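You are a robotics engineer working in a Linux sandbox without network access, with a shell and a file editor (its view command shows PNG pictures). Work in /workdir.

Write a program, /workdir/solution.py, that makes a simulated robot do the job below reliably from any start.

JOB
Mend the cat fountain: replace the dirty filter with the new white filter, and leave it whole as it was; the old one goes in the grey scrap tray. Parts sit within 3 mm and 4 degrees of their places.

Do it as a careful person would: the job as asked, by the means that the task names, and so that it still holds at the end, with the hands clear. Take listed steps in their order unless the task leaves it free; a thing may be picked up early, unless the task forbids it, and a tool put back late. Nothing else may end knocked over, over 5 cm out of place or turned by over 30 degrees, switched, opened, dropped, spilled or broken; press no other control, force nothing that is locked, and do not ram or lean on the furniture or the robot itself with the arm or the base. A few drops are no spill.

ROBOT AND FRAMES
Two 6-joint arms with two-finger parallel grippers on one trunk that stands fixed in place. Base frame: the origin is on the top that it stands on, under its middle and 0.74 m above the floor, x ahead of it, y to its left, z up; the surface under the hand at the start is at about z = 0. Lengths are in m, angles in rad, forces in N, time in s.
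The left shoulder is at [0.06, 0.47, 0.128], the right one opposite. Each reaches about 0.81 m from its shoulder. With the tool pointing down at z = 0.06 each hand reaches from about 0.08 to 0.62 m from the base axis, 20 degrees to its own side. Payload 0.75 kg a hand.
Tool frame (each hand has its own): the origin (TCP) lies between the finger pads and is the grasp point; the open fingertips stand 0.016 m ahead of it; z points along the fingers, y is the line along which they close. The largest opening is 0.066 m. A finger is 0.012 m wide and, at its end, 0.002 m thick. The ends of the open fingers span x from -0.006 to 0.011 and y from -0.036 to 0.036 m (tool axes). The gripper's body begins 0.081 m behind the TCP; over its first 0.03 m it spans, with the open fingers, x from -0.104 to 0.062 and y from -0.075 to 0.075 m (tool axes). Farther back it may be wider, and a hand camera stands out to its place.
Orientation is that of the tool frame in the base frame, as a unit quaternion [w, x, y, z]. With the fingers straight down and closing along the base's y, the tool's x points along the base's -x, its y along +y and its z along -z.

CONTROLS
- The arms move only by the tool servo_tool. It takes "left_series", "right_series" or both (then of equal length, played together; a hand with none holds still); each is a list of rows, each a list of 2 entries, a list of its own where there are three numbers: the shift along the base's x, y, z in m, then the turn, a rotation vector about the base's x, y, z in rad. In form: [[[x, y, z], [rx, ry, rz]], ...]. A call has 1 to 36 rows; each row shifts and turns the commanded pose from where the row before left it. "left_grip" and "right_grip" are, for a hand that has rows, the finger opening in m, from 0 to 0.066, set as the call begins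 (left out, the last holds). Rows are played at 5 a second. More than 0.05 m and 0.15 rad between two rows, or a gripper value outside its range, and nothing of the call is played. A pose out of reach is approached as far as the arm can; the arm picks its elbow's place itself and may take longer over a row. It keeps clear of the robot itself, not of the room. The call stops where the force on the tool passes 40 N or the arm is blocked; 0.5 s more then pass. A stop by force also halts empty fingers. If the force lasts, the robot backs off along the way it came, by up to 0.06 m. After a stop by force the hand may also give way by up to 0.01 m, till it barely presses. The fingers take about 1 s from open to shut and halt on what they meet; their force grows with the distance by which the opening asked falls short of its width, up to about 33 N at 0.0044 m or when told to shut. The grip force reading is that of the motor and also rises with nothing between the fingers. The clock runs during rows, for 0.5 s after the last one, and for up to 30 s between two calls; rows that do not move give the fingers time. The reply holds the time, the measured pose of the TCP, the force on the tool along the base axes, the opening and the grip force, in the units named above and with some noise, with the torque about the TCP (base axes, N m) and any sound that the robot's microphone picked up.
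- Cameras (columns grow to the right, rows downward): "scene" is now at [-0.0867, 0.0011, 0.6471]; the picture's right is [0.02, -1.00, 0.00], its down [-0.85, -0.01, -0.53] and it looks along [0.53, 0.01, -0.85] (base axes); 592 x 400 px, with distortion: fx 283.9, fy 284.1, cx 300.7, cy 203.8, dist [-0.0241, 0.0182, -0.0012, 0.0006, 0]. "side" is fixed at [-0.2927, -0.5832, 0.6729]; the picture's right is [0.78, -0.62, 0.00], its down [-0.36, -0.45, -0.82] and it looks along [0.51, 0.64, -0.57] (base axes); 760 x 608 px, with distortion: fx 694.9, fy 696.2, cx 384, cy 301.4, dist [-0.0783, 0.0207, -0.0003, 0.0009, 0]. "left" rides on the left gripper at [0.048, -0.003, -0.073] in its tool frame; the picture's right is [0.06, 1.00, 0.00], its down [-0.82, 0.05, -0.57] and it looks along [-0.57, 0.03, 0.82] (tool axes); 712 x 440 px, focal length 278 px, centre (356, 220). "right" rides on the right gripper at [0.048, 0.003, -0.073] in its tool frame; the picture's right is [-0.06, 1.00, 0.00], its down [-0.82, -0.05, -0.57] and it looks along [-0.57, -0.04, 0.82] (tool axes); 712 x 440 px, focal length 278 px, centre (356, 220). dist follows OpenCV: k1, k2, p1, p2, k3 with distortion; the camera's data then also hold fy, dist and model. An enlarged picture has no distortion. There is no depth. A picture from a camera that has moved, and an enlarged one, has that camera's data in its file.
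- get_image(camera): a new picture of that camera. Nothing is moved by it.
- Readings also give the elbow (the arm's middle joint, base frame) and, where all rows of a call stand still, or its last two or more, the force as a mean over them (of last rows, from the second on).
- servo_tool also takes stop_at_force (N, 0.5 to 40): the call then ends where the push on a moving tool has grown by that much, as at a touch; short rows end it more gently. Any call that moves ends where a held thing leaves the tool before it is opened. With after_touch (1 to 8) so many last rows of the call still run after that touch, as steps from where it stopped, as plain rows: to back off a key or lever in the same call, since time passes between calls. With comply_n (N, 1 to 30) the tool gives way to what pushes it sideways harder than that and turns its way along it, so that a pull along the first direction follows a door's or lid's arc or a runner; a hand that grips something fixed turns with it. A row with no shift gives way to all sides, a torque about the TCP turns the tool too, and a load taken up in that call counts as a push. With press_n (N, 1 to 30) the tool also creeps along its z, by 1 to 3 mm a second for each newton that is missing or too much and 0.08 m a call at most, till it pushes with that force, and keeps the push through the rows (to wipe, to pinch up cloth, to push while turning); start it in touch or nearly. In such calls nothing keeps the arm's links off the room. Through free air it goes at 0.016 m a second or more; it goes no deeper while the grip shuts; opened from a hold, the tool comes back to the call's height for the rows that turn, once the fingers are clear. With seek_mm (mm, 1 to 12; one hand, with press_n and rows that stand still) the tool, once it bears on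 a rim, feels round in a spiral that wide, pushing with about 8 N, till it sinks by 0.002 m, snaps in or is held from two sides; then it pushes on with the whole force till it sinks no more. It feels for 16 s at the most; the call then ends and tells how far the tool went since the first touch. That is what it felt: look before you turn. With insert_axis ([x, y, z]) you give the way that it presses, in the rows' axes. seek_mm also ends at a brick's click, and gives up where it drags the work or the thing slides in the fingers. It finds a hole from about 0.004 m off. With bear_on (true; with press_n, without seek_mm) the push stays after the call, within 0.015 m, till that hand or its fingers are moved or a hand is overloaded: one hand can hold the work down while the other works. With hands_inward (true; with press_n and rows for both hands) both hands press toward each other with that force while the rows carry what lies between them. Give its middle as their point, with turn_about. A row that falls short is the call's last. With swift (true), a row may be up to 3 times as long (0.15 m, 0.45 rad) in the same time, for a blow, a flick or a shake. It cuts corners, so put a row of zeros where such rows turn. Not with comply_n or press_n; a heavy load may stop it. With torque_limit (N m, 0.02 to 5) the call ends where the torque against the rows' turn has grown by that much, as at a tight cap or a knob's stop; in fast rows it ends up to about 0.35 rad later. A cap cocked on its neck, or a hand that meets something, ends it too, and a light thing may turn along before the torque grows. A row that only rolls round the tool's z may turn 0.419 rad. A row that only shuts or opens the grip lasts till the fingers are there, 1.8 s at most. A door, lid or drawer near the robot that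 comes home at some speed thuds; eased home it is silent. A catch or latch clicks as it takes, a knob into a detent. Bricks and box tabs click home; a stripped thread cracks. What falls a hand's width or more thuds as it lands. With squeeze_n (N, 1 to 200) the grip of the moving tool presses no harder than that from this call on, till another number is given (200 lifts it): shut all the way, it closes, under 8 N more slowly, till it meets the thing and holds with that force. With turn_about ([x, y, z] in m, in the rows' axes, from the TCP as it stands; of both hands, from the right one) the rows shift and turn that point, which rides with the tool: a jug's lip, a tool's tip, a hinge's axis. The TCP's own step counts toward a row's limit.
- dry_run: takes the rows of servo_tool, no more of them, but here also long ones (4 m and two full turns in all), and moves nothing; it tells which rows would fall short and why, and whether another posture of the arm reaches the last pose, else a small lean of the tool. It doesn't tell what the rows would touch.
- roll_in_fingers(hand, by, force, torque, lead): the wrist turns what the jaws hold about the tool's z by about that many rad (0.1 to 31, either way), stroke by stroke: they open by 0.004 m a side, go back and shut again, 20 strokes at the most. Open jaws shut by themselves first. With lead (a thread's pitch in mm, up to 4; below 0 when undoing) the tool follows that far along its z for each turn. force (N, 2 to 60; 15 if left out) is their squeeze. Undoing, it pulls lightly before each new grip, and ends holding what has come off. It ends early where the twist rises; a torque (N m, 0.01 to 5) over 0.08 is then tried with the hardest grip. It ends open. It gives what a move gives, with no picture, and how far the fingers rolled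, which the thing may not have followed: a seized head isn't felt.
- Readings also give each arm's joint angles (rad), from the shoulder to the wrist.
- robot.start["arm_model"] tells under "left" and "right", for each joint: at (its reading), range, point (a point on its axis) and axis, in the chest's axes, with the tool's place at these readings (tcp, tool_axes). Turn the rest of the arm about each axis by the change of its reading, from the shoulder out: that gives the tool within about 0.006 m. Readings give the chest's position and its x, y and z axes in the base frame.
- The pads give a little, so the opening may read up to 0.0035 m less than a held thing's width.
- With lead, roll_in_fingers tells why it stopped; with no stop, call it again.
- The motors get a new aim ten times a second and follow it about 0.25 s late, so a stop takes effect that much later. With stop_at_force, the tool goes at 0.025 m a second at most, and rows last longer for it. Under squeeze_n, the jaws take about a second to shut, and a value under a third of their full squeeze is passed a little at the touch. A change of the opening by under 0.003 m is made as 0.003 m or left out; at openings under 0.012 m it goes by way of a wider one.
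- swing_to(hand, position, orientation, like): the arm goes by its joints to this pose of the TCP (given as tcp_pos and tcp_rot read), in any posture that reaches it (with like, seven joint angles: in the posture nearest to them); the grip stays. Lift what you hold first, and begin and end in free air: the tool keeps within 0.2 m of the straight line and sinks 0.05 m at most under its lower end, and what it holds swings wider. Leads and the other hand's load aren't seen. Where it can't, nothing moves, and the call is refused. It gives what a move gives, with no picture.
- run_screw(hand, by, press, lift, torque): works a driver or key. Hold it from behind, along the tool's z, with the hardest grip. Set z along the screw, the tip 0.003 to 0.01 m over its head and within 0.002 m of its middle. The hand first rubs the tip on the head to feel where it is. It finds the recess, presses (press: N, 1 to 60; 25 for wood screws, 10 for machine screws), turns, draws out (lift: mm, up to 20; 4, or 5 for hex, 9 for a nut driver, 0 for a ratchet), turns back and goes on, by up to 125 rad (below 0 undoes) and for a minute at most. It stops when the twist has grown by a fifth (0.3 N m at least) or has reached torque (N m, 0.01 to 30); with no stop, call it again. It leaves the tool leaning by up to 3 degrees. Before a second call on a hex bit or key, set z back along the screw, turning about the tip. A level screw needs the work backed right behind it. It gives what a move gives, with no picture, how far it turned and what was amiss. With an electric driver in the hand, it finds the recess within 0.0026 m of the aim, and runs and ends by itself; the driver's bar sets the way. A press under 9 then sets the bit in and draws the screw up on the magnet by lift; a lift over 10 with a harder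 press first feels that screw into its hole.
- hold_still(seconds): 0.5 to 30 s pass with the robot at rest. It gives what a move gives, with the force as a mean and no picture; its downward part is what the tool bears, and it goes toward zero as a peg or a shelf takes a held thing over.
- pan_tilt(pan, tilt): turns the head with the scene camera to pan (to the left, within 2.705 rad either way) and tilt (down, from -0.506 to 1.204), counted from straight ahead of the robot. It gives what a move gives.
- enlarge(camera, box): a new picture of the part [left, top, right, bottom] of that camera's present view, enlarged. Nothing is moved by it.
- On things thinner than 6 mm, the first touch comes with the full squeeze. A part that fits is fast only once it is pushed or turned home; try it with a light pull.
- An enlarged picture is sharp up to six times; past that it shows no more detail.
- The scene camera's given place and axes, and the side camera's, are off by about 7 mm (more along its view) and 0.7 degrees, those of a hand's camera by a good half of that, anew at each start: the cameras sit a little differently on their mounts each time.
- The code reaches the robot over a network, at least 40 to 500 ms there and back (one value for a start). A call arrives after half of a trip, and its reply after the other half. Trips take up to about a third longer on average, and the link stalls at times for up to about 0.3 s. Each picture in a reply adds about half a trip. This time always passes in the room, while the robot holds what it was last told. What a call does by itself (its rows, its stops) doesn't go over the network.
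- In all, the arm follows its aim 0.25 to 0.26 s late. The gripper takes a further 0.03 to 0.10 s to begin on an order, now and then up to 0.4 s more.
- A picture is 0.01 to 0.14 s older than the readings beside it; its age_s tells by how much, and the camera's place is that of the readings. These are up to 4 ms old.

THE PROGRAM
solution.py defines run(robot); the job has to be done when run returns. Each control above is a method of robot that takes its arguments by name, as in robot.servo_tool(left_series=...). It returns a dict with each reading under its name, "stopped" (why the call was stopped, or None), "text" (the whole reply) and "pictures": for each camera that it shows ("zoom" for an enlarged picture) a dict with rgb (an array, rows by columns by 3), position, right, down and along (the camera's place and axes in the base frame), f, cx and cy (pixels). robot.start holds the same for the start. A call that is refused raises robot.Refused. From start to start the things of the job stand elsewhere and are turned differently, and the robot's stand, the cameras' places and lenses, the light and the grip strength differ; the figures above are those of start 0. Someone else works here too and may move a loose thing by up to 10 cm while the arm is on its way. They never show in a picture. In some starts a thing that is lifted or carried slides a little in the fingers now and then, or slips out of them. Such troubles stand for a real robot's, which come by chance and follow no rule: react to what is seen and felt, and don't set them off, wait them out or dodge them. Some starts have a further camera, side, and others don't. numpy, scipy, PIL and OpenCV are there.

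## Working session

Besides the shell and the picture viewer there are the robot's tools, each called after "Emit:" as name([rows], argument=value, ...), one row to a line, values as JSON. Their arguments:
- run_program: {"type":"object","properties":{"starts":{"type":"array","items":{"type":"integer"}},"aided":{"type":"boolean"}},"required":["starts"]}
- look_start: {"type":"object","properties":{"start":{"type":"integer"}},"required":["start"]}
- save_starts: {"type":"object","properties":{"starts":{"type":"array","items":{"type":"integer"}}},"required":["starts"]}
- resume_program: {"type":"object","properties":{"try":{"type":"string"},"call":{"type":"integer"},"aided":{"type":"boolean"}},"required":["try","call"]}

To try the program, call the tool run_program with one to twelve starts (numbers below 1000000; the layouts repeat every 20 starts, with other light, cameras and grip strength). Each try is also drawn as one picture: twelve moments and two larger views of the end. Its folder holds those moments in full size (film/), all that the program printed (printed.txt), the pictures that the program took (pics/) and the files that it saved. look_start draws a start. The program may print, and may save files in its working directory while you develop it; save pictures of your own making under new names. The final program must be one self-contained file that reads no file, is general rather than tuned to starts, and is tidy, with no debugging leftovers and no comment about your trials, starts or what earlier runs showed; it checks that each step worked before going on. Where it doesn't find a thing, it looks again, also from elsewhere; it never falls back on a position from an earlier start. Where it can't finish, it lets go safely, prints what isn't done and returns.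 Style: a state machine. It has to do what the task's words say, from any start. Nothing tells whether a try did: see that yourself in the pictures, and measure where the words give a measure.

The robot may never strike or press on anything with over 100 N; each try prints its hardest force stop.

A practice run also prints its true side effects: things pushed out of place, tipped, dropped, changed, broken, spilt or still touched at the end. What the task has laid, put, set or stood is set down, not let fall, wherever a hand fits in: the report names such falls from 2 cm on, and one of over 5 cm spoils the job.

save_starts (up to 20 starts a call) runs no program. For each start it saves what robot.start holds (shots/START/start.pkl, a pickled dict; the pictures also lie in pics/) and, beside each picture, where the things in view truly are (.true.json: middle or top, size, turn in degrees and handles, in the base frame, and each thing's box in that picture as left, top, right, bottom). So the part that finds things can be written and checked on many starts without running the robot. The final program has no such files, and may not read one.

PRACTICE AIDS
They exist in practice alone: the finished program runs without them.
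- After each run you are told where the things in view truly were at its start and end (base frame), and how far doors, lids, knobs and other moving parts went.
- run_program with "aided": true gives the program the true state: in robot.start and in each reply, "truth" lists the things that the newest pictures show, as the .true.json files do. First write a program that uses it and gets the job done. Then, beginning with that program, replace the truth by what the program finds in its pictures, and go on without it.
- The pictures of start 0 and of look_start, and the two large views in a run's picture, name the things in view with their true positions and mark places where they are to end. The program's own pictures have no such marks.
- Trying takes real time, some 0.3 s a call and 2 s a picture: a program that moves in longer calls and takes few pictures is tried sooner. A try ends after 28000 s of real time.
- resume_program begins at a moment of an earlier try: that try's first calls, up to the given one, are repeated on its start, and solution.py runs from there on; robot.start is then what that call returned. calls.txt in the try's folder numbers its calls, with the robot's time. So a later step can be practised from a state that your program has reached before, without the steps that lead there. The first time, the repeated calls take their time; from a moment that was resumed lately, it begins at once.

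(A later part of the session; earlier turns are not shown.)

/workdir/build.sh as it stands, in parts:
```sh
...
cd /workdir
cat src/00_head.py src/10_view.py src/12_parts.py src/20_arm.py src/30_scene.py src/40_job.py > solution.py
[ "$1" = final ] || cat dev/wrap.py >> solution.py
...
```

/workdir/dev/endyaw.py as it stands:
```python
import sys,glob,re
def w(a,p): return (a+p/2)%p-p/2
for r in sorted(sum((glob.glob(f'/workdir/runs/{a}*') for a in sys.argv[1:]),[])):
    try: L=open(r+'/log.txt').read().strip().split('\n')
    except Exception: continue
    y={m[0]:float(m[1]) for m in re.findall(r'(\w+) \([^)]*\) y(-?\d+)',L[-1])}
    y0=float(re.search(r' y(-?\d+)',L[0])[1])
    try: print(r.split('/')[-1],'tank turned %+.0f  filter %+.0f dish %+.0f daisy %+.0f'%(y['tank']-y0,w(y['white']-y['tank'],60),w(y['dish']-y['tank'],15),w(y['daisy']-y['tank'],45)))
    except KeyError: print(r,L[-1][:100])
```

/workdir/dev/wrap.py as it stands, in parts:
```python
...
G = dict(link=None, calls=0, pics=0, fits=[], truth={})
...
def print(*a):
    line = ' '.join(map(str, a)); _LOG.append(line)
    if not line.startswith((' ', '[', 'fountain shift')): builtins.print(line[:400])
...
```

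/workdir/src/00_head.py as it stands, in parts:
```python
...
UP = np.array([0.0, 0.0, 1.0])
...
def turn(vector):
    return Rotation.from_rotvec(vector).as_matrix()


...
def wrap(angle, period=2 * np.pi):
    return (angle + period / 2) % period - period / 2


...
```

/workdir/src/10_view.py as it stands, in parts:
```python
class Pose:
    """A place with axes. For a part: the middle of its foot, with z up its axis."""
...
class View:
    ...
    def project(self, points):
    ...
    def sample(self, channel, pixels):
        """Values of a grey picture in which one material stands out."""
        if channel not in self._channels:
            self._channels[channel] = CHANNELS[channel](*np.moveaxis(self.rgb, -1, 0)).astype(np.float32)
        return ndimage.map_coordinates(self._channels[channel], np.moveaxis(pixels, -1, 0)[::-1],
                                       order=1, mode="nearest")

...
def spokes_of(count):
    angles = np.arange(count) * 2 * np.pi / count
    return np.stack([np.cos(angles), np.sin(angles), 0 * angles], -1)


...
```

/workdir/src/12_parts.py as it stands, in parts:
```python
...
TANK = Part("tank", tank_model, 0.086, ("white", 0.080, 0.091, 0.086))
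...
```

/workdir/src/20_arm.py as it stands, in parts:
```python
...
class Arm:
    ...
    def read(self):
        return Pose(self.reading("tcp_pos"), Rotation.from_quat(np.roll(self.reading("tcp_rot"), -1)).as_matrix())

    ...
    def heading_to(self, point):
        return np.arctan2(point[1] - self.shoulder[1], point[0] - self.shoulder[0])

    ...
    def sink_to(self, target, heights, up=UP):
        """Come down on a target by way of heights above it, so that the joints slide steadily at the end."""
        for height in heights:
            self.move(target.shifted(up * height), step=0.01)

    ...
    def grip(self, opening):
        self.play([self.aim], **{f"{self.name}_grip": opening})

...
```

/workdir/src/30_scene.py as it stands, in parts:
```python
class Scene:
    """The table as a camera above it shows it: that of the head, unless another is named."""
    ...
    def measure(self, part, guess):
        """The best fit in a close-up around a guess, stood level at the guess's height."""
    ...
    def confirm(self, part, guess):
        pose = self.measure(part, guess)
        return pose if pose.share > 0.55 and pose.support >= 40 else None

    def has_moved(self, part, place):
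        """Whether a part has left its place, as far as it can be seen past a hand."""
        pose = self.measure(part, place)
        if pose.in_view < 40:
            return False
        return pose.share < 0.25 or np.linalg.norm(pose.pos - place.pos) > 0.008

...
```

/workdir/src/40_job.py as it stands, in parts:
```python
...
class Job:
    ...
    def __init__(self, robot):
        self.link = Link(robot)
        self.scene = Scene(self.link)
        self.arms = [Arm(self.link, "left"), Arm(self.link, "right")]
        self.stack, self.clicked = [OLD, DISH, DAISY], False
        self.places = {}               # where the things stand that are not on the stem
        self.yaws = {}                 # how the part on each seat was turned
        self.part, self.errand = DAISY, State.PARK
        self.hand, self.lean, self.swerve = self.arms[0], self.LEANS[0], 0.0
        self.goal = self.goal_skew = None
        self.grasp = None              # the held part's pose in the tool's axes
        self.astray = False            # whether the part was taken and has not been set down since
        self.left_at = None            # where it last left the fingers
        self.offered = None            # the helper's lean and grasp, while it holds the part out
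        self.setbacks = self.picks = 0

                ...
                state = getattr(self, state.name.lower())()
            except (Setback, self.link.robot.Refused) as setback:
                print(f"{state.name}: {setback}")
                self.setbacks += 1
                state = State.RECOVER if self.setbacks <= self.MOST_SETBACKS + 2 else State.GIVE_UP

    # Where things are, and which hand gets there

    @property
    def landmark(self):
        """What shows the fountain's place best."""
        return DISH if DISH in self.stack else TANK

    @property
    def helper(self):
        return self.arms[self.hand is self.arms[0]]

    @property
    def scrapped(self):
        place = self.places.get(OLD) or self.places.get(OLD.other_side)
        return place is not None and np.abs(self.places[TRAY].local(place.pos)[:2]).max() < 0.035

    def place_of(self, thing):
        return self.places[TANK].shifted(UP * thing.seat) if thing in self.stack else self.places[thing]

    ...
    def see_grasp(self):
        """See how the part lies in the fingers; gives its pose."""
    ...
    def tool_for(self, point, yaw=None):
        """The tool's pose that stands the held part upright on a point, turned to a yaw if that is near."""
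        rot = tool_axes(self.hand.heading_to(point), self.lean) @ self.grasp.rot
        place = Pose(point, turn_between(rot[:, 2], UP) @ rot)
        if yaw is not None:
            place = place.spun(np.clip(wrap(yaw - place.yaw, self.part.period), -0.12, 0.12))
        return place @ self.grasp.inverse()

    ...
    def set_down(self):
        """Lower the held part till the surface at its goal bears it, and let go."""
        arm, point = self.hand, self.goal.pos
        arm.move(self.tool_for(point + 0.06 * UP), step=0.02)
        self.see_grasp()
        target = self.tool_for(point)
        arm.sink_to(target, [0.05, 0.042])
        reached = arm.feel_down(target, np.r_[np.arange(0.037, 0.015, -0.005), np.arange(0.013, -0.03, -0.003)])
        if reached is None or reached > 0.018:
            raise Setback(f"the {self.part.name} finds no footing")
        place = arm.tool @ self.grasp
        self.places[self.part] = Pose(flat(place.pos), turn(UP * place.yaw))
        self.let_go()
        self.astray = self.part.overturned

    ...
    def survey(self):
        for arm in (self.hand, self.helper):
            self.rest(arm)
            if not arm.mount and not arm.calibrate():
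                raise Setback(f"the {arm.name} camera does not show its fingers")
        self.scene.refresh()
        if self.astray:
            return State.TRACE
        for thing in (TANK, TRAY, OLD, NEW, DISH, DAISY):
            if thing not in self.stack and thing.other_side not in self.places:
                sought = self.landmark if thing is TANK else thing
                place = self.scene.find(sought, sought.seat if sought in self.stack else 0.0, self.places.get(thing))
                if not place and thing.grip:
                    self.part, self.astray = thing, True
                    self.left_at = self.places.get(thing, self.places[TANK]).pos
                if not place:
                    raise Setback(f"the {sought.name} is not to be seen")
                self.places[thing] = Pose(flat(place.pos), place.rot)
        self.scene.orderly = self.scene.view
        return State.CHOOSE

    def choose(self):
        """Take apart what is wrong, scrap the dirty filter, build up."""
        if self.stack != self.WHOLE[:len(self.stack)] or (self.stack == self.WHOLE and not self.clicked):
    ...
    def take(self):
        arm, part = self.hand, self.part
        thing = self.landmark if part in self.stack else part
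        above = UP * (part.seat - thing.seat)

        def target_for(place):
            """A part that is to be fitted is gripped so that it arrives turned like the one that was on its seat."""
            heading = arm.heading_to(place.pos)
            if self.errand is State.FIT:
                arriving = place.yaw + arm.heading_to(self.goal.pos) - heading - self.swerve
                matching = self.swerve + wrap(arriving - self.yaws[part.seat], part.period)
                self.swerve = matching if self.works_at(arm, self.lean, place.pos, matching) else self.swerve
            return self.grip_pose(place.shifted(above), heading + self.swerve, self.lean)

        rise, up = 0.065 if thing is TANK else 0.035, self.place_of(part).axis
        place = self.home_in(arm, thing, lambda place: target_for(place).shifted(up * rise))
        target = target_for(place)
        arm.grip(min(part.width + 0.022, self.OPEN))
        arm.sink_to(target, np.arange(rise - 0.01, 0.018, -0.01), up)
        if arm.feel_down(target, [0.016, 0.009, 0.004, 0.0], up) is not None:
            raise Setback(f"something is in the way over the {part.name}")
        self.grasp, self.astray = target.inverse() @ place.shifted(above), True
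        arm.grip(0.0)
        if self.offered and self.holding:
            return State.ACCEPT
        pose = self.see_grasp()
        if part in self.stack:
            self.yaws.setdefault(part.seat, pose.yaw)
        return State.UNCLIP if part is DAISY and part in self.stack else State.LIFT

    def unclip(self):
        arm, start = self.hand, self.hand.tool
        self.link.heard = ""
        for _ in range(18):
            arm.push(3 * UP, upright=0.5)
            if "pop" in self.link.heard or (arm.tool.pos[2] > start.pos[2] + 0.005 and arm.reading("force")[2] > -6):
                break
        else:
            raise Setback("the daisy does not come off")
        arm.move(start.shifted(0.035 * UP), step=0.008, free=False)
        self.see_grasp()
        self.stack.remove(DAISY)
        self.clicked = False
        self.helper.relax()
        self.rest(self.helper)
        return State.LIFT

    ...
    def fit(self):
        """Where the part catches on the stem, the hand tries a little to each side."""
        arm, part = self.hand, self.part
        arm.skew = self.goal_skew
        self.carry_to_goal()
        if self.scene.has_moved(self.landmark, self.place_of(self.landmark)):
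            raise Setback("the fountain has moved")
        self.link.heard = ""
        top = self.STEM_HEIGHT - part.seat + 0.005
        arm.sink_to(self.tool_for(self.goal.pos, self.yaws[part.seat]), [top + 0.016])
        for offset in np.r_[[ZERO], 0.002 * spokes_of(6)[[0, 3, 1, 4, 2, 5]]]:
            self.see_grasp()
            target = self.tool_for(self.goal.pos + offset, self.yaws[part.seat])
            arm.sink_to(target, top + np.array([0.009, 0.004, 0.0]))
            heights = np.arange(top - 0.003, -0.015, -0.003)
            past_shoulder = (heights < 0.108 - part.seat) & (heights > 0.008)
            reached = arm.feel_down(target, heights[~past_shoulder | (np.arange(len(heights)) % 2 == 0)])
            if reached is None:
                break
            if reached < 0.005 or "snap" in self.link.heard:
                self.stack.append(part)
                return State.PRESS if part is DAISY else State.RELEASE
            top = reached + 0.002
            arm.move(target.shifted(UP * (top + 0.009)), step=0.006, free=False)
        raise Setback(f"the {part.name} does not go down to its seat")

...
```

```bash
cd /workdir; python3 - <<'EOF'
def sub(p,a,b):
    s=open(p).read(); assert s.count(a)==1,(p,a); open(p,'w').write(s.replace(a,b))
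J='src/40_job.py'
sub('src/30_scene.py','''    def has_moved(self, part, place):''','''    def facing_label(self, tank):
        """The tank's place, turned the way that the teal label on its wall faces."""
        out = spokes_of(720)
        out = out[out @ (self.view.camera.pos - tank.pos) > 1.3 * TANK.radius]
        wall = tank.pos + TANK.radius * out + UP * np.linspace(0.025, 0.055, 4)[:, None, None]
        x, y, _ = np.clip(self.view.sample("teal", self.view.project(wall)), 0, 15).sum(0) @ out
        return Pose(tank.pos, turn(UP * np.arctan2(y, x)))

    def has_moved(self, part, place):''')
sub(J,'''        self.yaws = {}                 # how the part on each seat was turned
''','''        self.yaws = {}                 # how the part on each seat was turned against the tank
        self.twist = 0.0               # how much more the hand's camera shows things turned than the head's
''')
sub(J,'''    def place_of(self, thing):''','''    @property
    def seat_yaw(self):
        return self.places[TANK].yaw + self.yaws[self.part.seat]

    def place_of(self, thing):''')
sub(J,'''        self.scene.orderly = self.scene.view
''','''        self.scene.orderly = self.scene.view
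        tank = self.places[TANK] = self.scene.facing_label(self.places[TANK])
        if self.stack and (top := self.stack[-1]).seat not in self.yaws:
            self.yaws[top.seat] = self.scene.measure(top, self.place_of(top)).yaw - tank.yaw
''')
sub(J,'''                arriving = place.yaw + arm.heading_to(self.goal.pos) - heading - self.swerve
                matching = self.swerve + wrap(arriving - self.yaws[part.seat], part.period)
''','''                arriving = self.places[part].yaw + arm.heading_to(self.goal.pos) - heading - self.swerve
                matching = self.swerve + wrap(arriving - self.seat_yaw, part.period)
''')
sub(J,'''        target = target_for(place)
        arm.grip(min''','''        target, self.twist = target_for(place), place.yaw - self.place_of(part).yaw
        arm.grip(min''')
sub(J,'''        pose = self.see_grasp()
        if part in self.stack:
            self.yaws.setdefault(part.seat, pose.yaw)
''','''        self.see_grasp()
''')
sub(J,'''        self.link.heard = ""
        top = self.STEM_HEIGHT - part.seat + 0.005
        arm.sink_to(self.tool_for(self.goal.pos, self.yaws[part.seat]), [top + 0.016])
''','''        held = self.see_grasp()
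        seen = self.scene.confirm(part, held)
        yaw = self.seat_yaw + (held.yaw - seen.yaw if seen else self.twist)
        self.link.heard = ""
        top = self.STEM_HEIGHT - part.seat + 0.005
        arm.sink_to(self.tool_for(self.goal.pos, yaw), [top + 0.016])
''')
sub(J,"self.tool_for(self.goal.pos + offset, self.yaws[part.seat])","self.tool_for(self.goal.pos + offset, yaw)")
EOF
cat >> dev/wrap.py <<'EOF'
_fl = Scene.facing_label
def fl(self, tank):
    r = _fl(self, tank); t = G['truth'].get('fountain tank')
    print(f"    LABEL {np.degrees(r.yaw):.1f} true {t and t['yaw']} yaws { {k: round(np.degrees(v), 1) for k, v in G['job'].yaws.items()} }")
    return r
Scene.facing_label = fl
EOF
./build.sh; grep -n "yaws\|twist" src/40_job.py | cut -c1-170
```

```text
1534 solution.py
48:        self.yaws = {}                 # how the part on each seat was turned against the tank
49:        self.twist = 0.0               # how much more the hand's camera shows things turned than the head's
87:        return self.places[TANK].yaw + self.yaws[self.part.seat]
127:        """The arm, lean and swerve that take the part from any place with most room and least twisting."""
134:                twist = np.linalg.norm(turn_vector(pose.rot @ tool_axes(heading, leans[0]).T))
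135:                strain = twist + abs(lean - leans[0]) + 2 * arm.distance_to(place.pos)
303:        if self.stack and (top := self.stack[-1]).seat not in self.yaws:
304:            self.yaws[top.seat] = self.scene.measure(top, self.place_of(top)).yaw - tank.yaw
399:        target, self.twist = target_for(place), place.yaw - self.place_of(part).yaw
483:        yaw = self.seat_yaw + (held.yaw - seen.yaw if seen else self.twist)
```

Emit:
run_program(starts=[30,32,208,210,205,24,27,104,38,36,202,207], aided=true)

```text
start 30: the program ran to its end; ended at 569 s after 382 calls; force stops 0; side effects: none; picture: runs/033_start30/film.png
truly, at the start (base frame, m): fountain tank middle [0.242, -0.02, 0.064], turned -76.0 degrees; white filter middle [0.311, 0.219, 0.016], turned -90.0 degrees; teal dish middle [0.242, -0.02, 0.098], turned -76.0 degrees; daisy spout middle [0.242, -0.02, 0.131], turned -76.0 degrees; scrap top [0.321, -0.286, 0.004], turned -90.0 degrees; leaflet middle [0.527, 0.049, 0.133], turned -76.0 degrees; grey scrap tray middle [0.321, -0.286, 0.018], turned -90.0 degrees
truly, at the end (base frame, m): fountain tank middle [0.242, -0.02, 0.064], turned -76.0 degrees; white filter middle [0.242, -0.021, 0.069], turned -139.0 degrees; teal dish middle [0.242, -0.021, 0.098], turned -90.0 degrees; daisy spout middle [0.242, -0.02, 0.131], turned -75.0 degrees; dirty filter middle [0.322, -0.284, 0.02], turned -110.0 degrees; scrap top [0.321, -0.286, 0.004], turned -90.0 degrees; grey scrap tray middle [0.321, -0.286, 0.018], turned -90.0 degrees
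The fountain is whole with the white filter in it, and the dirty one is in the scrap tray.

start 32: the program ran to its end; ended at 589 s after 426 calls; force stops 0; side effects: none; picture: runs/033_start32/film.png
truly, at the start (base frame, m): fountain tank middle [0.22, 0.151, 0.064], turned -93.0 degrees; white filter middle [0.187, 0.347, 0.016], turned -106.0 degrees; teal dish middle [0.22, 0.151, 0.098], turned -93.0 degrees; daisy spout middle [0.22, 0.151, 0.131], turned -93.0 degrees; scrap top [0.286, -0.179, 0.004], turned -90.0 degrees; leaflet middle [0.513, 0.138, 0.133], turned -93.0 degrees; grey scrap tray middle [0.286, -0.179, 0.018], turned -90.0 degrees
truly, at the end (base frame, m): fountain tank middle [0.218, 0.155, 0.064], turned -90.0 degrees; white filter middle [0.218, 0.154, 0.069], turned -149.0 degrees; teal dish middle [0.218, 0.154, 0.098], turned -90.0 degrees; daisy spout middle [0.218, 0.155, 0.131], turned -90.0 degrees; dirty filter middle [0.289, -0.179, 0.02], turned -99.0 degrees; scrap top [0.286, -0.179, 0.004], turned -90.0 degrees; grey scrap tray middle [0.286, -0.179, 0.018], turned -90.0 degrees; leaflet middle [0.513, 0.138, 0.133], turned -93.0 degrees
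The fountain is whole with the white filter in it, and the dirty one is in the scrap tray.

start 208: the program ran to its end; ended at 333 s after 268 calls; force stops 0; side effects: none; picture: runs/033_start208/film.png
truly, at the start (base frame, m): fountain tank middle [0.216, -0.113, 0.064], turned -85.0 degrees; white filter middle [0.142, 0.1, 0.016], turned -112.0 degrees; teal dish middle [0.216, -0.113, 0.098], turned -85.0 degrees; daisy spout middle [0.216, -0.113, 0.131], turned -85.0 degrees; scrap top [0.286, -0.392, 0.004], turned -90.0 degrees; grey scrap tray middle [0.286, -0.392, 0.018], turned -90.0 degrees; leaflet middle [0.508, -0.087, 0.133], turned -85.0 degrees
truly, at the end (base frame, m): fountain tank middle [0.216, -0.113, 0.064], turned -85.0 degrees; white filter middle [0.123, 0.018, 0.016], turned -112.0 degrees; teal dish middle [0.061, -0.224, 0.017], turned -68.0 degrees; daisy spout middle [0.295, 0.074, 0.014], turned -85.0 degrees; dirty filter middle [0.288, -0.393, 0.02], turned -139.0 degrees; scrap top [0.286, -0.392, 0.004], turned -90.0 degrees; grey scrap tray middle [0.286, -0.392, 0.018], turned -90.0 degrees
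TAKE: the white filter is not where it was
PLAN: there is no free spot for the white filter
PLAN: there is no free spot for the white filter
PLAN: there is no free spot for the white filter
PLAN: there is no free spot for the white filter
PLAN: there is no free spot for the white filter
PLAN: there is no free spot for the white filter
PLAN: there is no free spot for the white filter
PLAN: there is no free spot for the white filter
Not done: fit the white filter, fit the dish, fit the daisy, press the daisy home

start 210: the program ran to its end; ended at 709 s after 397 calls; force stops 0; side effects: none; picture: runs/033_start210/film.png
truly, at the start (base frame, m): fountain tank middle [0.242, -0.02, 0.064], turned -76.0 degrees; white filter middle [0.311, 0.219, 0.016], turned -90.0 degrees; teal dish middle [0.242, -0.02, 0.098], turned -76.0 degrees; daisy spout middle [0.242, -0.02, 0.131], turned -76.0 degrees; scrap top [0.321, -0.286, 0.004], turned -90.0 degrees; leaflet middle [0.527, 0.049, 0.133], turned -76.0 degrees; grey scrap tray middle [0.321, -0.286, 0.018], turned -90.0 degrees
truly, at the end (base frame, m): fountain tank middle [0.242, -0.018, 0.064], turned -75.0 degrees; white filter middle [0.242, -0.018, 0.069], turned -137.0 degrees; teal dish middle [0.242, -0.017, 0.098], turned -74.0 degrees; daisy spout middle [0.242, -0.018, 0.131], turned -72.0 degrees; dirty filter middle [0.321, -0.283, 0.02], turned -111.0 degrees; scrap top [0.321, -0.286, 0.004], turned -90.0 degrees; grey scrap tray middle [0.321, -0.286, 0.018], turned -90.0 degrees
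TAKE: the daisy is not where it was
The fountain is whole with the white filter in it, and the dirty one is in the scrap tray.

start 205: the program ran to its end; ended at 555 s after 381 calls; force stops 0; side effects: none; picture: runs/033_start205/film.png
truly, at the start (base frame, m): fountain tank middle [0.312, -0.001, 0.064], turned -92.0 degrees; white filter middle [0.283, 0.241, 0.016], turned -94.0 degrees; teal dish middle [0.312, -0.001, 0.098], turned -92.0 degrees; daisy spout middle [0.312, -0.001, 0.131], turned -92.0 degrees; scrap top [0.321, -0.286, 0.004], turned -90.0 degrees; grey scrap tray middle [0.321, -0.286, 0.018], turned -90.0 degrees; leaflet middle [0.605, -0.014, 0.133], turned -92.0 degrees
truly, at the end (base frame, m): fountain tank middle [0.312, -0.001, 0.064], turned -92.0 degrees; white filter middle [0.312, -0.001, 0.069], turned -93.0 degrees; teal dish middle [0.311, 0.0, 0.098], turned -92.0 degrees; daisy spout middle [0.312, -0.001, 0.131], turned -91.0 degrees; dirty filter middle [0.321, -0.285, 0.02], turned -123.0 degrees; scrap top [0.321, -0.286, 0.004], turned -90.0 degrees; grey scrap tray middle [0.321, -0.286, 0.018], turned -90.0 degrees
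The fountain is whole with the white filter in it, and the dirty one is in the scrap tray.

start 24: the program ran to its end; ended at 685 s after 414 calls; force stops 0; side effects: none; picture: runs/033_start24/film.png
truly, at the start (base frame, m): fountain tank middle [0.23, -0.004, 0.064], turned -98.0 degrees; white filter middle [0.323, 0.201, 0.016], turned -98.0 degrees; teal dish middle [0.23, -0.004, 0.098], turned -98.0 degrees; daisy spout middle [0.23, -0.004, 0.131], turned -98.0 degrees; scrap top [0.25, -0.286, 0.004], turned -90.0 degrees; grey scrap tray middle [0.25, -0.286, 0.018], turned -90.0 degrees; leaflet middle [0.521, -0.044, 0.133], turned -98.0 degrees
truly, at the end (base frame, m): fountain tank middle [0.229, -0.006, 0.064], turned -98.0 degrees; white filter middle [0.23, -0.006, 0.069], turned -157.0 degrees; teal dish middle [0.229, -0.006, 0.098], turned -97.0 degrees; daisy spout middle [0.229, -0.006, 0.131], turned -98.0 degrees; dirty filter middle [0.253, -0.284, 0.02], turned -123.0 degrees; scrap top [0.25, -0.286, 0.004], turned -90.0 degrees; grey scrap tray middle [0.25, -0.286, 0.018], turned -90.0 degrees
TAKE: the white filter is not where it was
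The fountain is whole with the white filter in it, and the dirty one is in the scrap tray.

start 27: the program ran to its end; ended at 618 s after 381 calls; force stops 0; side effects: none; picture: runs/033_start27/film.png
truly, at the start (base frame, m): fountain tank middle [0.22, 0.06, 0.064], turned -81.0 degrees; white filter middle [0.15, 0.297, 0.016], turned -76.0 degrees; teal dish middle [0.22, 0.06, 0.098], turned -81.0 degrees; daisy spout middle [0.22, 0.06, 0.131], turned -81.0 degrees; scrap top [0.25, -0.215, 0.004], turned -90.0 degrees; grey scrap tray middle [0.25, -0.215, 0.018], turned -90.0 degrees; leaflet middle [0.51, 0.107, 0.133], turned -81.0 degrees
truly, at the end (base frame, m): fountain tank middle [0.219, 0.064, 0.064], turned -78.0 degrees; white filter middle [0.22, 0.065, 0.069], turned -77.0 degrees; teal dish middle [0.22, 0.064, 0.098], turned -78.0 degrees; daisy spout middle [0.219, 0.064, 0.131], turned -81.0 degrees; dirty filter middle [0.251, -0.213, 0.02], turned -102.0 degrees; scrap top [0.25, -0.215, 0.004], turned -90.0 degrees; grey scrap tray middle [0.25, -0.215, 0.018], turned -90.0 degrees; leaflet middle [0.51, 0.107, 0.133], turned -81.0 degrees
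The fountain is whole with the white filter in it, and the dirty one is in the scrap tray.

start 104: the program ran to its end; ended at 1354 s after 642 calls; force stops 0; side effects: none; picture: runs/033_start104/film.png
truly, at the start (base frame, m): fountain tank middle [0.23, -0.004, 0.064], turned -98.0 degrees; white filter middle [0.323, 0.201, 0.016], turned -98.0 degrees; teal dish middle [0.23, -0.004, 0.098], turned -98.0 degrees; daisy spout middle [0.23, -0.004, 0.131], turned -98.0 degrees; scrap top [0.25, -0.286, 0.004], turned -90.0 degrees; grey scrap tray middle [0.25, -0.286, 0.018], turned -90.0 degrees; leaflet middle [0.521, -0.044, 0.133], turned -98.0 degrees
truly, at the end (base frame, m): fountain tank middle [0.231, -0.005, 0.064], turned -98.0 degrees; white filter middle [0.23, -0.005, 0.069], turned -93.0 degrees; teal dish middle [0.231, -0.005, 0.098], turned -95.0 degrees; daisy spout middle [0.231, -0.005, 0.131], turned -100.0 degrees; dirty filter middle [0.251, -0.284, 0.02], turned -120.0 degrees; scrap top [0.25, -0.286, 0.004], turned -90.0 degrees; grey scrap tray middle [0.25, -0.286, 0.018], turned -90.0 degrees
FIT: the right arm stopped in row 18 (right hand): the held thing left the tool; the commanded pose is now the measured one
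TAKE: the daisy is not where it was
TAKE: the daisy is not where it was
TAKE: the daisy is not where it was
The fountain is whole with the white filter in it, and the dirty one is in the scrap tray.

start 38: the program ran to its end; ended at 656 s after 407 calls; force stops 0; side effects: none; picture: runs/033_start38/film.png
truly, at the start (base frame, m): fountain tank middle [0.284, -0.003, 0.064], turned -92.0 degrees; white filter middle [0.281, 0.258, 0.016], turned -57.0 degrees; teal dish middle [0.284, -0.003, 0.098], turned -92.0 degrees; daisy spout middle [0.284, -0.003, 0.131], turned -92.0 degrees; scrap top [0.321, -0.286, 0.004], turned -90.0 degrees; grey scrap tray middle [0.321, -0.286, 0.018], turned -90.0 degrees; leaflet middle [0.577, -0.013, 0.133], turned -92.0 degrees
truly, at the end (base frame, m): fountain tank middle [0.284, -0.003, 0.064], turned -92.0 degrees; white filter middle [0.284, -0.002, 0.069], turned -92.0 degrees; teal dish middle [0.285, -0.002, 0.098], turned -93.0 degrees; daisy spout middle [0.284, -0.003, 0.131], turned -90.0 degrees; dirty filter middle [0.322, -0.284, 0.02], turned -119.0 degrees; scrap top [0.321, -0.286, 0.004], turned -90.0 degrees; grey scrap tray middle [0.321, -0.286, 0.018], turned -90.0 degrees
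LIFT: the left arm stopped in row 8 (left hand): the held thing left the tool; the commanded pose is now the measured one
The fountain is whole with the white filter in it, and the dirty one is in the scrap tray.

start 36: the program ran to its end; ended at 542 s after 377 calls; force stops 0; side effects: none; picture: runs/033_start36/film.png
truly, at the start (base frame, m): fountain tank middle [0.189, 0.073, 0.064], turned -104.0 degrees; white filter middle [0.272, 0.237, 0.016], turned -75.0 degrees; teal dish middle [0.189, 0.073, 0.098], turned -104.0 degrees; daisy spout middle [0.189, 0.073, 0.131], turned -104.0 degrees; scrap top [0.25, -0.286, 0.004], turned -90.0 degrees; leaflet middle [0.474, 0.004, 0.133], turned -104.0 degrees; grey scrap tray middle [0.25, -0.286, 0.018], turned -90.0 degrees
truly, at the end (base frame, m): fountain tank middle [0.189, 0.073, 0.064], turned -104.0 degrees; white filter middle [0.189, 0.072, 0.069], turned -102.0 degrees; teal dish middle [0.189, 0.072, 0.098], turned -104.0 degrees; daisy spout middle [0.189, 0.073, 0.131], turned -104.0 degrees; dirty filter middle [0.246, -0.284, 0.02], turned -135.0 degrees; scrap top [0.25, -0.286, 0.004], turned -90.0 degrees; grey scrap tray middle [0.25, -0.286, 0.018], turned -90.0 degrees
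The fountain is whole with the white filter in it, and the dirty one is in the scrap tray.

start 202: the program ran to its end; ended at 596 s after 379 calls; force stops 0; side effects: none; picture: runs/033_start202/film.png
truly, at the start (base frame, m): fountain tank middle [0.286, 0.013, 0.064], turned -100.0 degrees; white filter middle [0.286, 0.26, 0.016], turned -125.0 degrees; teal dish middle [0.286, 0.013, 0.098], turned -100.0 degrees; daisy spout middle [0.286, 0.013, 0.131], turned -100.0 degrees; scrap top [0.321, -0.286, 0.004], turned -90.0 degrees; grey scrap tray middle [0.321, -0.286, 0.018], turned -90.0 degrees; leaflet middle [0.575, -0.04, 0.133], turned -100.0 degrees
truly, at the end (base frame, m): fountain tank middle [0.286, 0.012, 0.064], turned -101.0 degrees; white filter middle [0.286, 0.012, 0.069], turned -162.0 degrees; teal dish middle [0.286, 0.012, 0.098], turned -102.0 degrees; daisy spout middle [0.286, 0.012, 0.131], turned -100.0 degrees; dirty filter middle [0.325, -0.286, 0.02], turned -126.0 degrees; scrap top [0.321, -0.286, 0.004], turned -90.0 degrees; grey scrap tray middle [0.321, -0.286, 0.018], turned -90.0 degrees
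The fountain is whole with the white filter in it, and the dirty one is in the scrap tray.

start 207: the program ran to its end; ended at 677 s after 401 calls; force stops 0; side effects: none; picture: runs/033_start207/film.png
truly, at the start (base frame, m): fountain tank middle [0.22, 0.06, 0.064], turned -81.0 degrees; white filter middle [0.15, 0.297, 0.016], turned -76.0 degrees; teal dish middle [0.22, 0.06, 0.098], turned -81.0 degrees; daisy spout middle [0.22, 0.06, 0.131], turned -81.0 degrees; scrap top [0.25, -0.215, 0.004], turned -90.0 degrees; leaflet middle [0.51, 0.107, 0.133], turned -81.0 degrees; grey scrap tray middle [0.25, -0.215, 0.018], turned -90.0 degrees
truly, at the end (base frame, m): fountain tank middle [0.221, 0.061, 0.064], turned -80.0 degrees; white filter middle [0.221, 0.06, 0.069], turned -82.0 degrees; teal dish middle [0.221, 0.061, 0.098], turned -81.0 degrees; daisy spout middle [0.221, 0.061, 0.131], turned -81.0 degrees; dirty filter middle [0.251, -0.214, 0.02], turned -103.0 degrees; scrap top [0.251, -0.215, 0.004], turned -90.0 degrees; grey scrap tray middle [0.251, -0.215, 0.018], turned -90.0 degrees; leaflet middle [0.51, 0.107, 0.133], turned -81.0 degrees
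TAKE: the white filter is not where it was
The fountain is whole with the white filter in it, and the dirty one is in the scrap tray.
```

```bash
cd /workdir; python3 dev/endyaw.py 033_; grep -vE "^\s+(step|push)|sunk" runs/033_start208/log.txt | sed -n '/SIGHT white/,$p' | head -50 | cut -c1-190
```

```text
033_start104 tank turned +0  filter +5 dish +3 daisy -2
033_start202 tank turned -1  filter -1 dish -1 daisy +1
033_start205 tank turned +0  filter -1 dish +0 daisy +1
033_start207 tank turned +1  filter -2 dish -1 daisy -1
033_start208 tank turned +0  filter -27 dish +2 daisy +0
033_start210 tank turned +1  filter -2 dish +1 daisy +3
033_start24 tank turned +0  filter +1 dish +1 daisy +0
033_start27 tank turned +3  filter +1 dish +0 daisy -3
033_start30 tank turned +0  filter -3 dish +1 daisy +1
033_start32 tank turned +3  filter +1 dish +0 daisy +0
033_start36 tank turned +0  filter +2 dish +0 daisy +0
033_start38 tank turned +0  filter +0 dish -1 daisy +2
[270s #194] SIGHT white filter left lean 22 swerve 0 open 0.0659 white (142.0 100.0 0.5) y-112 t0
    #197 fit42 hand tank d0.07 sh 0.96 n 201 at (229.2 -122.9 -1.6) yaw -174 tilt 3.4 vsguess (16.3 -18.1 -1.6) err (13.2 -9.9 -2.1) 0.1s
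    #201 fit43 hand tank d0.015 sh 0.87 n 123 at (212.4 -124.4 -2.6) yaw -173 tilt 0.7 vsguess (-4.4 -0.9 0.5) err (-3.6 -11.4 -3.1) 0.4s
[286s #201] TAKE white filter left lean 22 swerve 0 open 0.0659 white (142.0 100.0 0.5) y-112 t0
    #205 fit44 hand white d0.07 sh 0.85 n 196 at (146.2 97.5 -5.8) yaw 9 tilt 2.4 vsguess (6.0 -7.1 -5.8) err (4.2 -2.5 -6.3) 0.7s
    #209 fit45 hand white d0.015 sh 0.00 n 0 at (151.9 88.6 8.5) yaw 17 tilt 4.1 vsguess (7.5 -4.6 11.3) err (28.9 70.6 8.0) 0.7s
TAKE: the white filter is not where it was
[302s #209] RECOVER white filter left lean 22 swerve -26 open 0.0659 white (123.0 18.0 0.5) y-112 t0
[302s #209] SURVEY white filter left lean 22 swerve -26 open 0.0659 white (123.0 18.0 0.5) y-112 t0
    #213 fit46 scene tank d0.03 sh 0.96 n 214 at (221.4 -107.0 -15.1) yaw -176 tilt 0.2 vsguess (8.4 -2.2 -15.1) err (5.4 6.0 -15.6) 0.1s
    #214 fit47 scene scrap d0.03 sh 1.00 n 120 at (289.9 -384.0 -10.5) yaw 0 tilt 0.2 vsguess (6.6 -6.2 -10.5) err (3.9 8.0 -11.0) 0.0s
    #215 fit48 scene dirty d0.03 sh 0.91 n 215 at (292.5 -386.4 -6.4) yaw 161 tilt 0.2 vsguess (3.9 -3.7 -6.4) err (4.5 6.6 -10.9) 0.8s
    #216 fit49 scene white d0.03 sh 0.00 n 0 at (154.2 90.4 -17.7) yaw 8 tilt 0.3 vsguess (14.0 -14.1 -17.7) err (31.2 72.4 -18.2) 0.8s
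    #217 fit50 scene white d0.03 sh 0.93 n 220 at (125.1 24.7 -10.8) yaw 8 tilt 0.2 vsguess (-0.9 -1.3 -10.8) err (2.1 6.7 -11.3) 0.1s
    #218 fit51 scene dish d0.03 sh 0.91 n 276 at (65.2 -218.6 -12.1) yaw -158 tilt 0.2 vsguess (3.1 -3.8 -12.1) err (4.2 5.4 -12.1) 0.5s
    #219 fit52 scene daisy d0.03 sh 0.99 n 83 at (296.1 81.1 -8.4) yaw -175 tilt 0.2 vsguess (5.2 1.3 -8.4) err (1.1 7.1 -8.4) 0.0s
    LABEL -175.1 true -85.0 yaws {0.117: np.float64(1.0), 0.081: np.float64(0.4), 0.054: np.float64(330.4)}
[312s #219] CHOOSE white filter left lean 22 swerve -26 open 0.0659 white (123.0 18.0 0.5) y-112 t0
[312s #219] PLAN white filter left lean 22 swerve -26 open 0.0659 white (123.0 18.0 0.5) y-112 t0
PLAN: there is no free spot for the white filter
[312s #219] RECOVER white filter left lean 22 swerve -45 open 0.0659 white (123.0 18.0 0.5) y-112 t0
[312s #219] SURVEY white filter left lean 22 swerve -45 open 0.0659 white (123.0 18.0 0.5) y-112 t0
    #221 fit53 scene tank d0.03 sh 0.94 n 208 at (221.4 -107.0 -15.0) yaw -175 tilt 0.2 vsguess (8.5 -2.3 -15.0) err (5.4 6.0 -15.5) 0.1s
    #222 fit54 scene scrap d0.03 sh 1.00 n 120 at (289.9 -383.9 -10.5) yaw 0 tilt 0.2 vsguess (6.6 -6.2 -10.5) err (3.9 8.1 -11.0) 0.0s
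    #223 fit55 scene dirty d0.03 sh 0.90 n 212 at (292.6 -386.5 -6.6) yaw 161 tilt 0.2 vsguess (4.1 -3.8 -6.6) err (4.6 6.5 -11.1) 0.9s
    #224 fit56 scene white d0.03 sh 0.93 n 220 at (125.2 24.7 -11.0) yaw 8 tilt 0.3 vsguess (3.9 0.8 -11.0) err (2.2 6.7 -11.5) 0.1s
    #225 fit57 scene dish d0.03 sh 0.91 n 276 at (65.3 -218.6 -12.2) yaw -158 tilt 0.2 vsguess (3.1 -3.8 -12.2) err (4.3 5.4 -12.2) 0.5s
    #226 fit58 scene daisy d0.03 sh 0.99 n 83 at (296.1 81.1 -8.4) yaw -175 tilt 0.2 vsguess (5.2 1.3 -8.4) err (1.1 7.1 -8.4) 0.0s
    LABEL -175.1 true -85.0 yaws {0.117: np.float64(1.0), 0.081: np.float64(0.4), 0.054: np.float64(330.4)}
[312s #226] CHOOSE white filter left lean 22 swerve -45 open 0.0659 white (123.0 18.0 0.5) y-112 t0
[312s #226] PLAN white filter left lean 22 swerve -45 open 0.0659 white (123.0 18.0 0.5) y-112 t0
PLAN: there is no free spot for the white filter
[312s #226] RECOVER white filter left lean 22 swerve -45 open 0.0659 white (123.0 18.0 0.5) y-112 t0
[312s #226] SURVEY white filter left lean 22 swerve -45 open 0.0659 white (123.0 18.0 0.5) y-112 t0
    #228 fit59 scene tank d0.03 sh 0.95 n 210 at (221.3 -107.0 -14.9) yaw -175 tilt 0.2 vsguess (8.3 -2.3 -14.9) err (5.3 6.0 -15.4) 0.1s
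    #229 fit60 scene scrap d0.03 sh 1.00 n 120 at (289.8 -383.9 -10.4) yaw 0 tilt 0.2 vsguess (6.6 -6.2 -10.4) err (3.8 8.1 -10.9) 0.1s
    #230 fit61 scene dirty d0.03 sh 0.91 n 214 at (292.5 -386.5 -6.5) yaw 161 tilt 0.2 vsguess (4.0 -3.8 -6.5) err (4.5 6.5 -11.0) 0.9s
    #231 fit62 scene white d0.03 sh 0.94 n 221 at (125.2 24.7 -11.0) yaw 8 tilt 0.3 vsguess (3.8 0.8 -11.0) err (2.2 6.7 -11.5) 0.1s
    #232 fit63 scene dish d0.03 sh 0.91 n 276 at (65.3 -218.6 -12.2) yaw -158 tilt 0.2 vsguess (3.1 -3.8 -12.2) err (4.3 5.4 -12.2) 0.6s
    #233 fit64 scene daisy d0.03 sh 0.99 n 83 at (296.1 81.1 -8.3) yaw -175 tilt 0.2 vsguess (5.2 1.3 -8.3) err (1.1 7.1 -8.3) 0.0s
    LABEL -175.1 true -85.0 yaws {0.117: np.float64(1.0), 0.081: np.float64(0.4), 0.054: np.float64(330.4)}
[312s #233] CHOOSE white filter left lean 22 swerve -45 open 0.0659 white (123.0 18.0 0.5) y-112 t0
[312s #233] PLAN white filter left lean 22 swerve -45 open 0.0659 white (123.0 18.0 0.5) y-112 t0
PLAN: there is no free spot for the white filter
[312s #233] RECOVER white filter left lean 22 swerve -45 open 0.0659 white (123.0 18.0 0.5) y-112 t0
[312s #233] SURVEY white filter left lean 22 swerve -45 open 0.0659 white (123.0 18.0 0.5) y-112 t0
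    #235 fit65 scene tank d0.03 sh 0.95 n 212 at (221.3 -107.0 -15.0) yaw -175 tilt 0.2 vsguess (8.5 -2.3 -15.0) err (5.3 6.0 -15.5) 0.1s
    #236 fit66 scene scrap d0.03 sh 1.00 n 120 at (289.9 -384.0 -10.5) yaw 0 tilt 0.2 vsguess (6.6 -6.2 -10.5) err (3.9 8.0 -11.0) 0.1s
    #237 fit67 scene dirty d0.03 sh 0.90 n 213 at (292.6 -386.5 -6.6) yaw 161 tilt 0.2 vsguess (4.1 -3.8 -6.6) err (4.6 6.5 -11.1) 0.8s
    #238 fit68 scene white d0.03 sh 0.93 n 220 at (125.2 24.7 -11.0) yaw 8 tilt 0.3 vsguess (3.9 0.8 -11.0) err (2.2 6.7 -11.5) 0.1s
```

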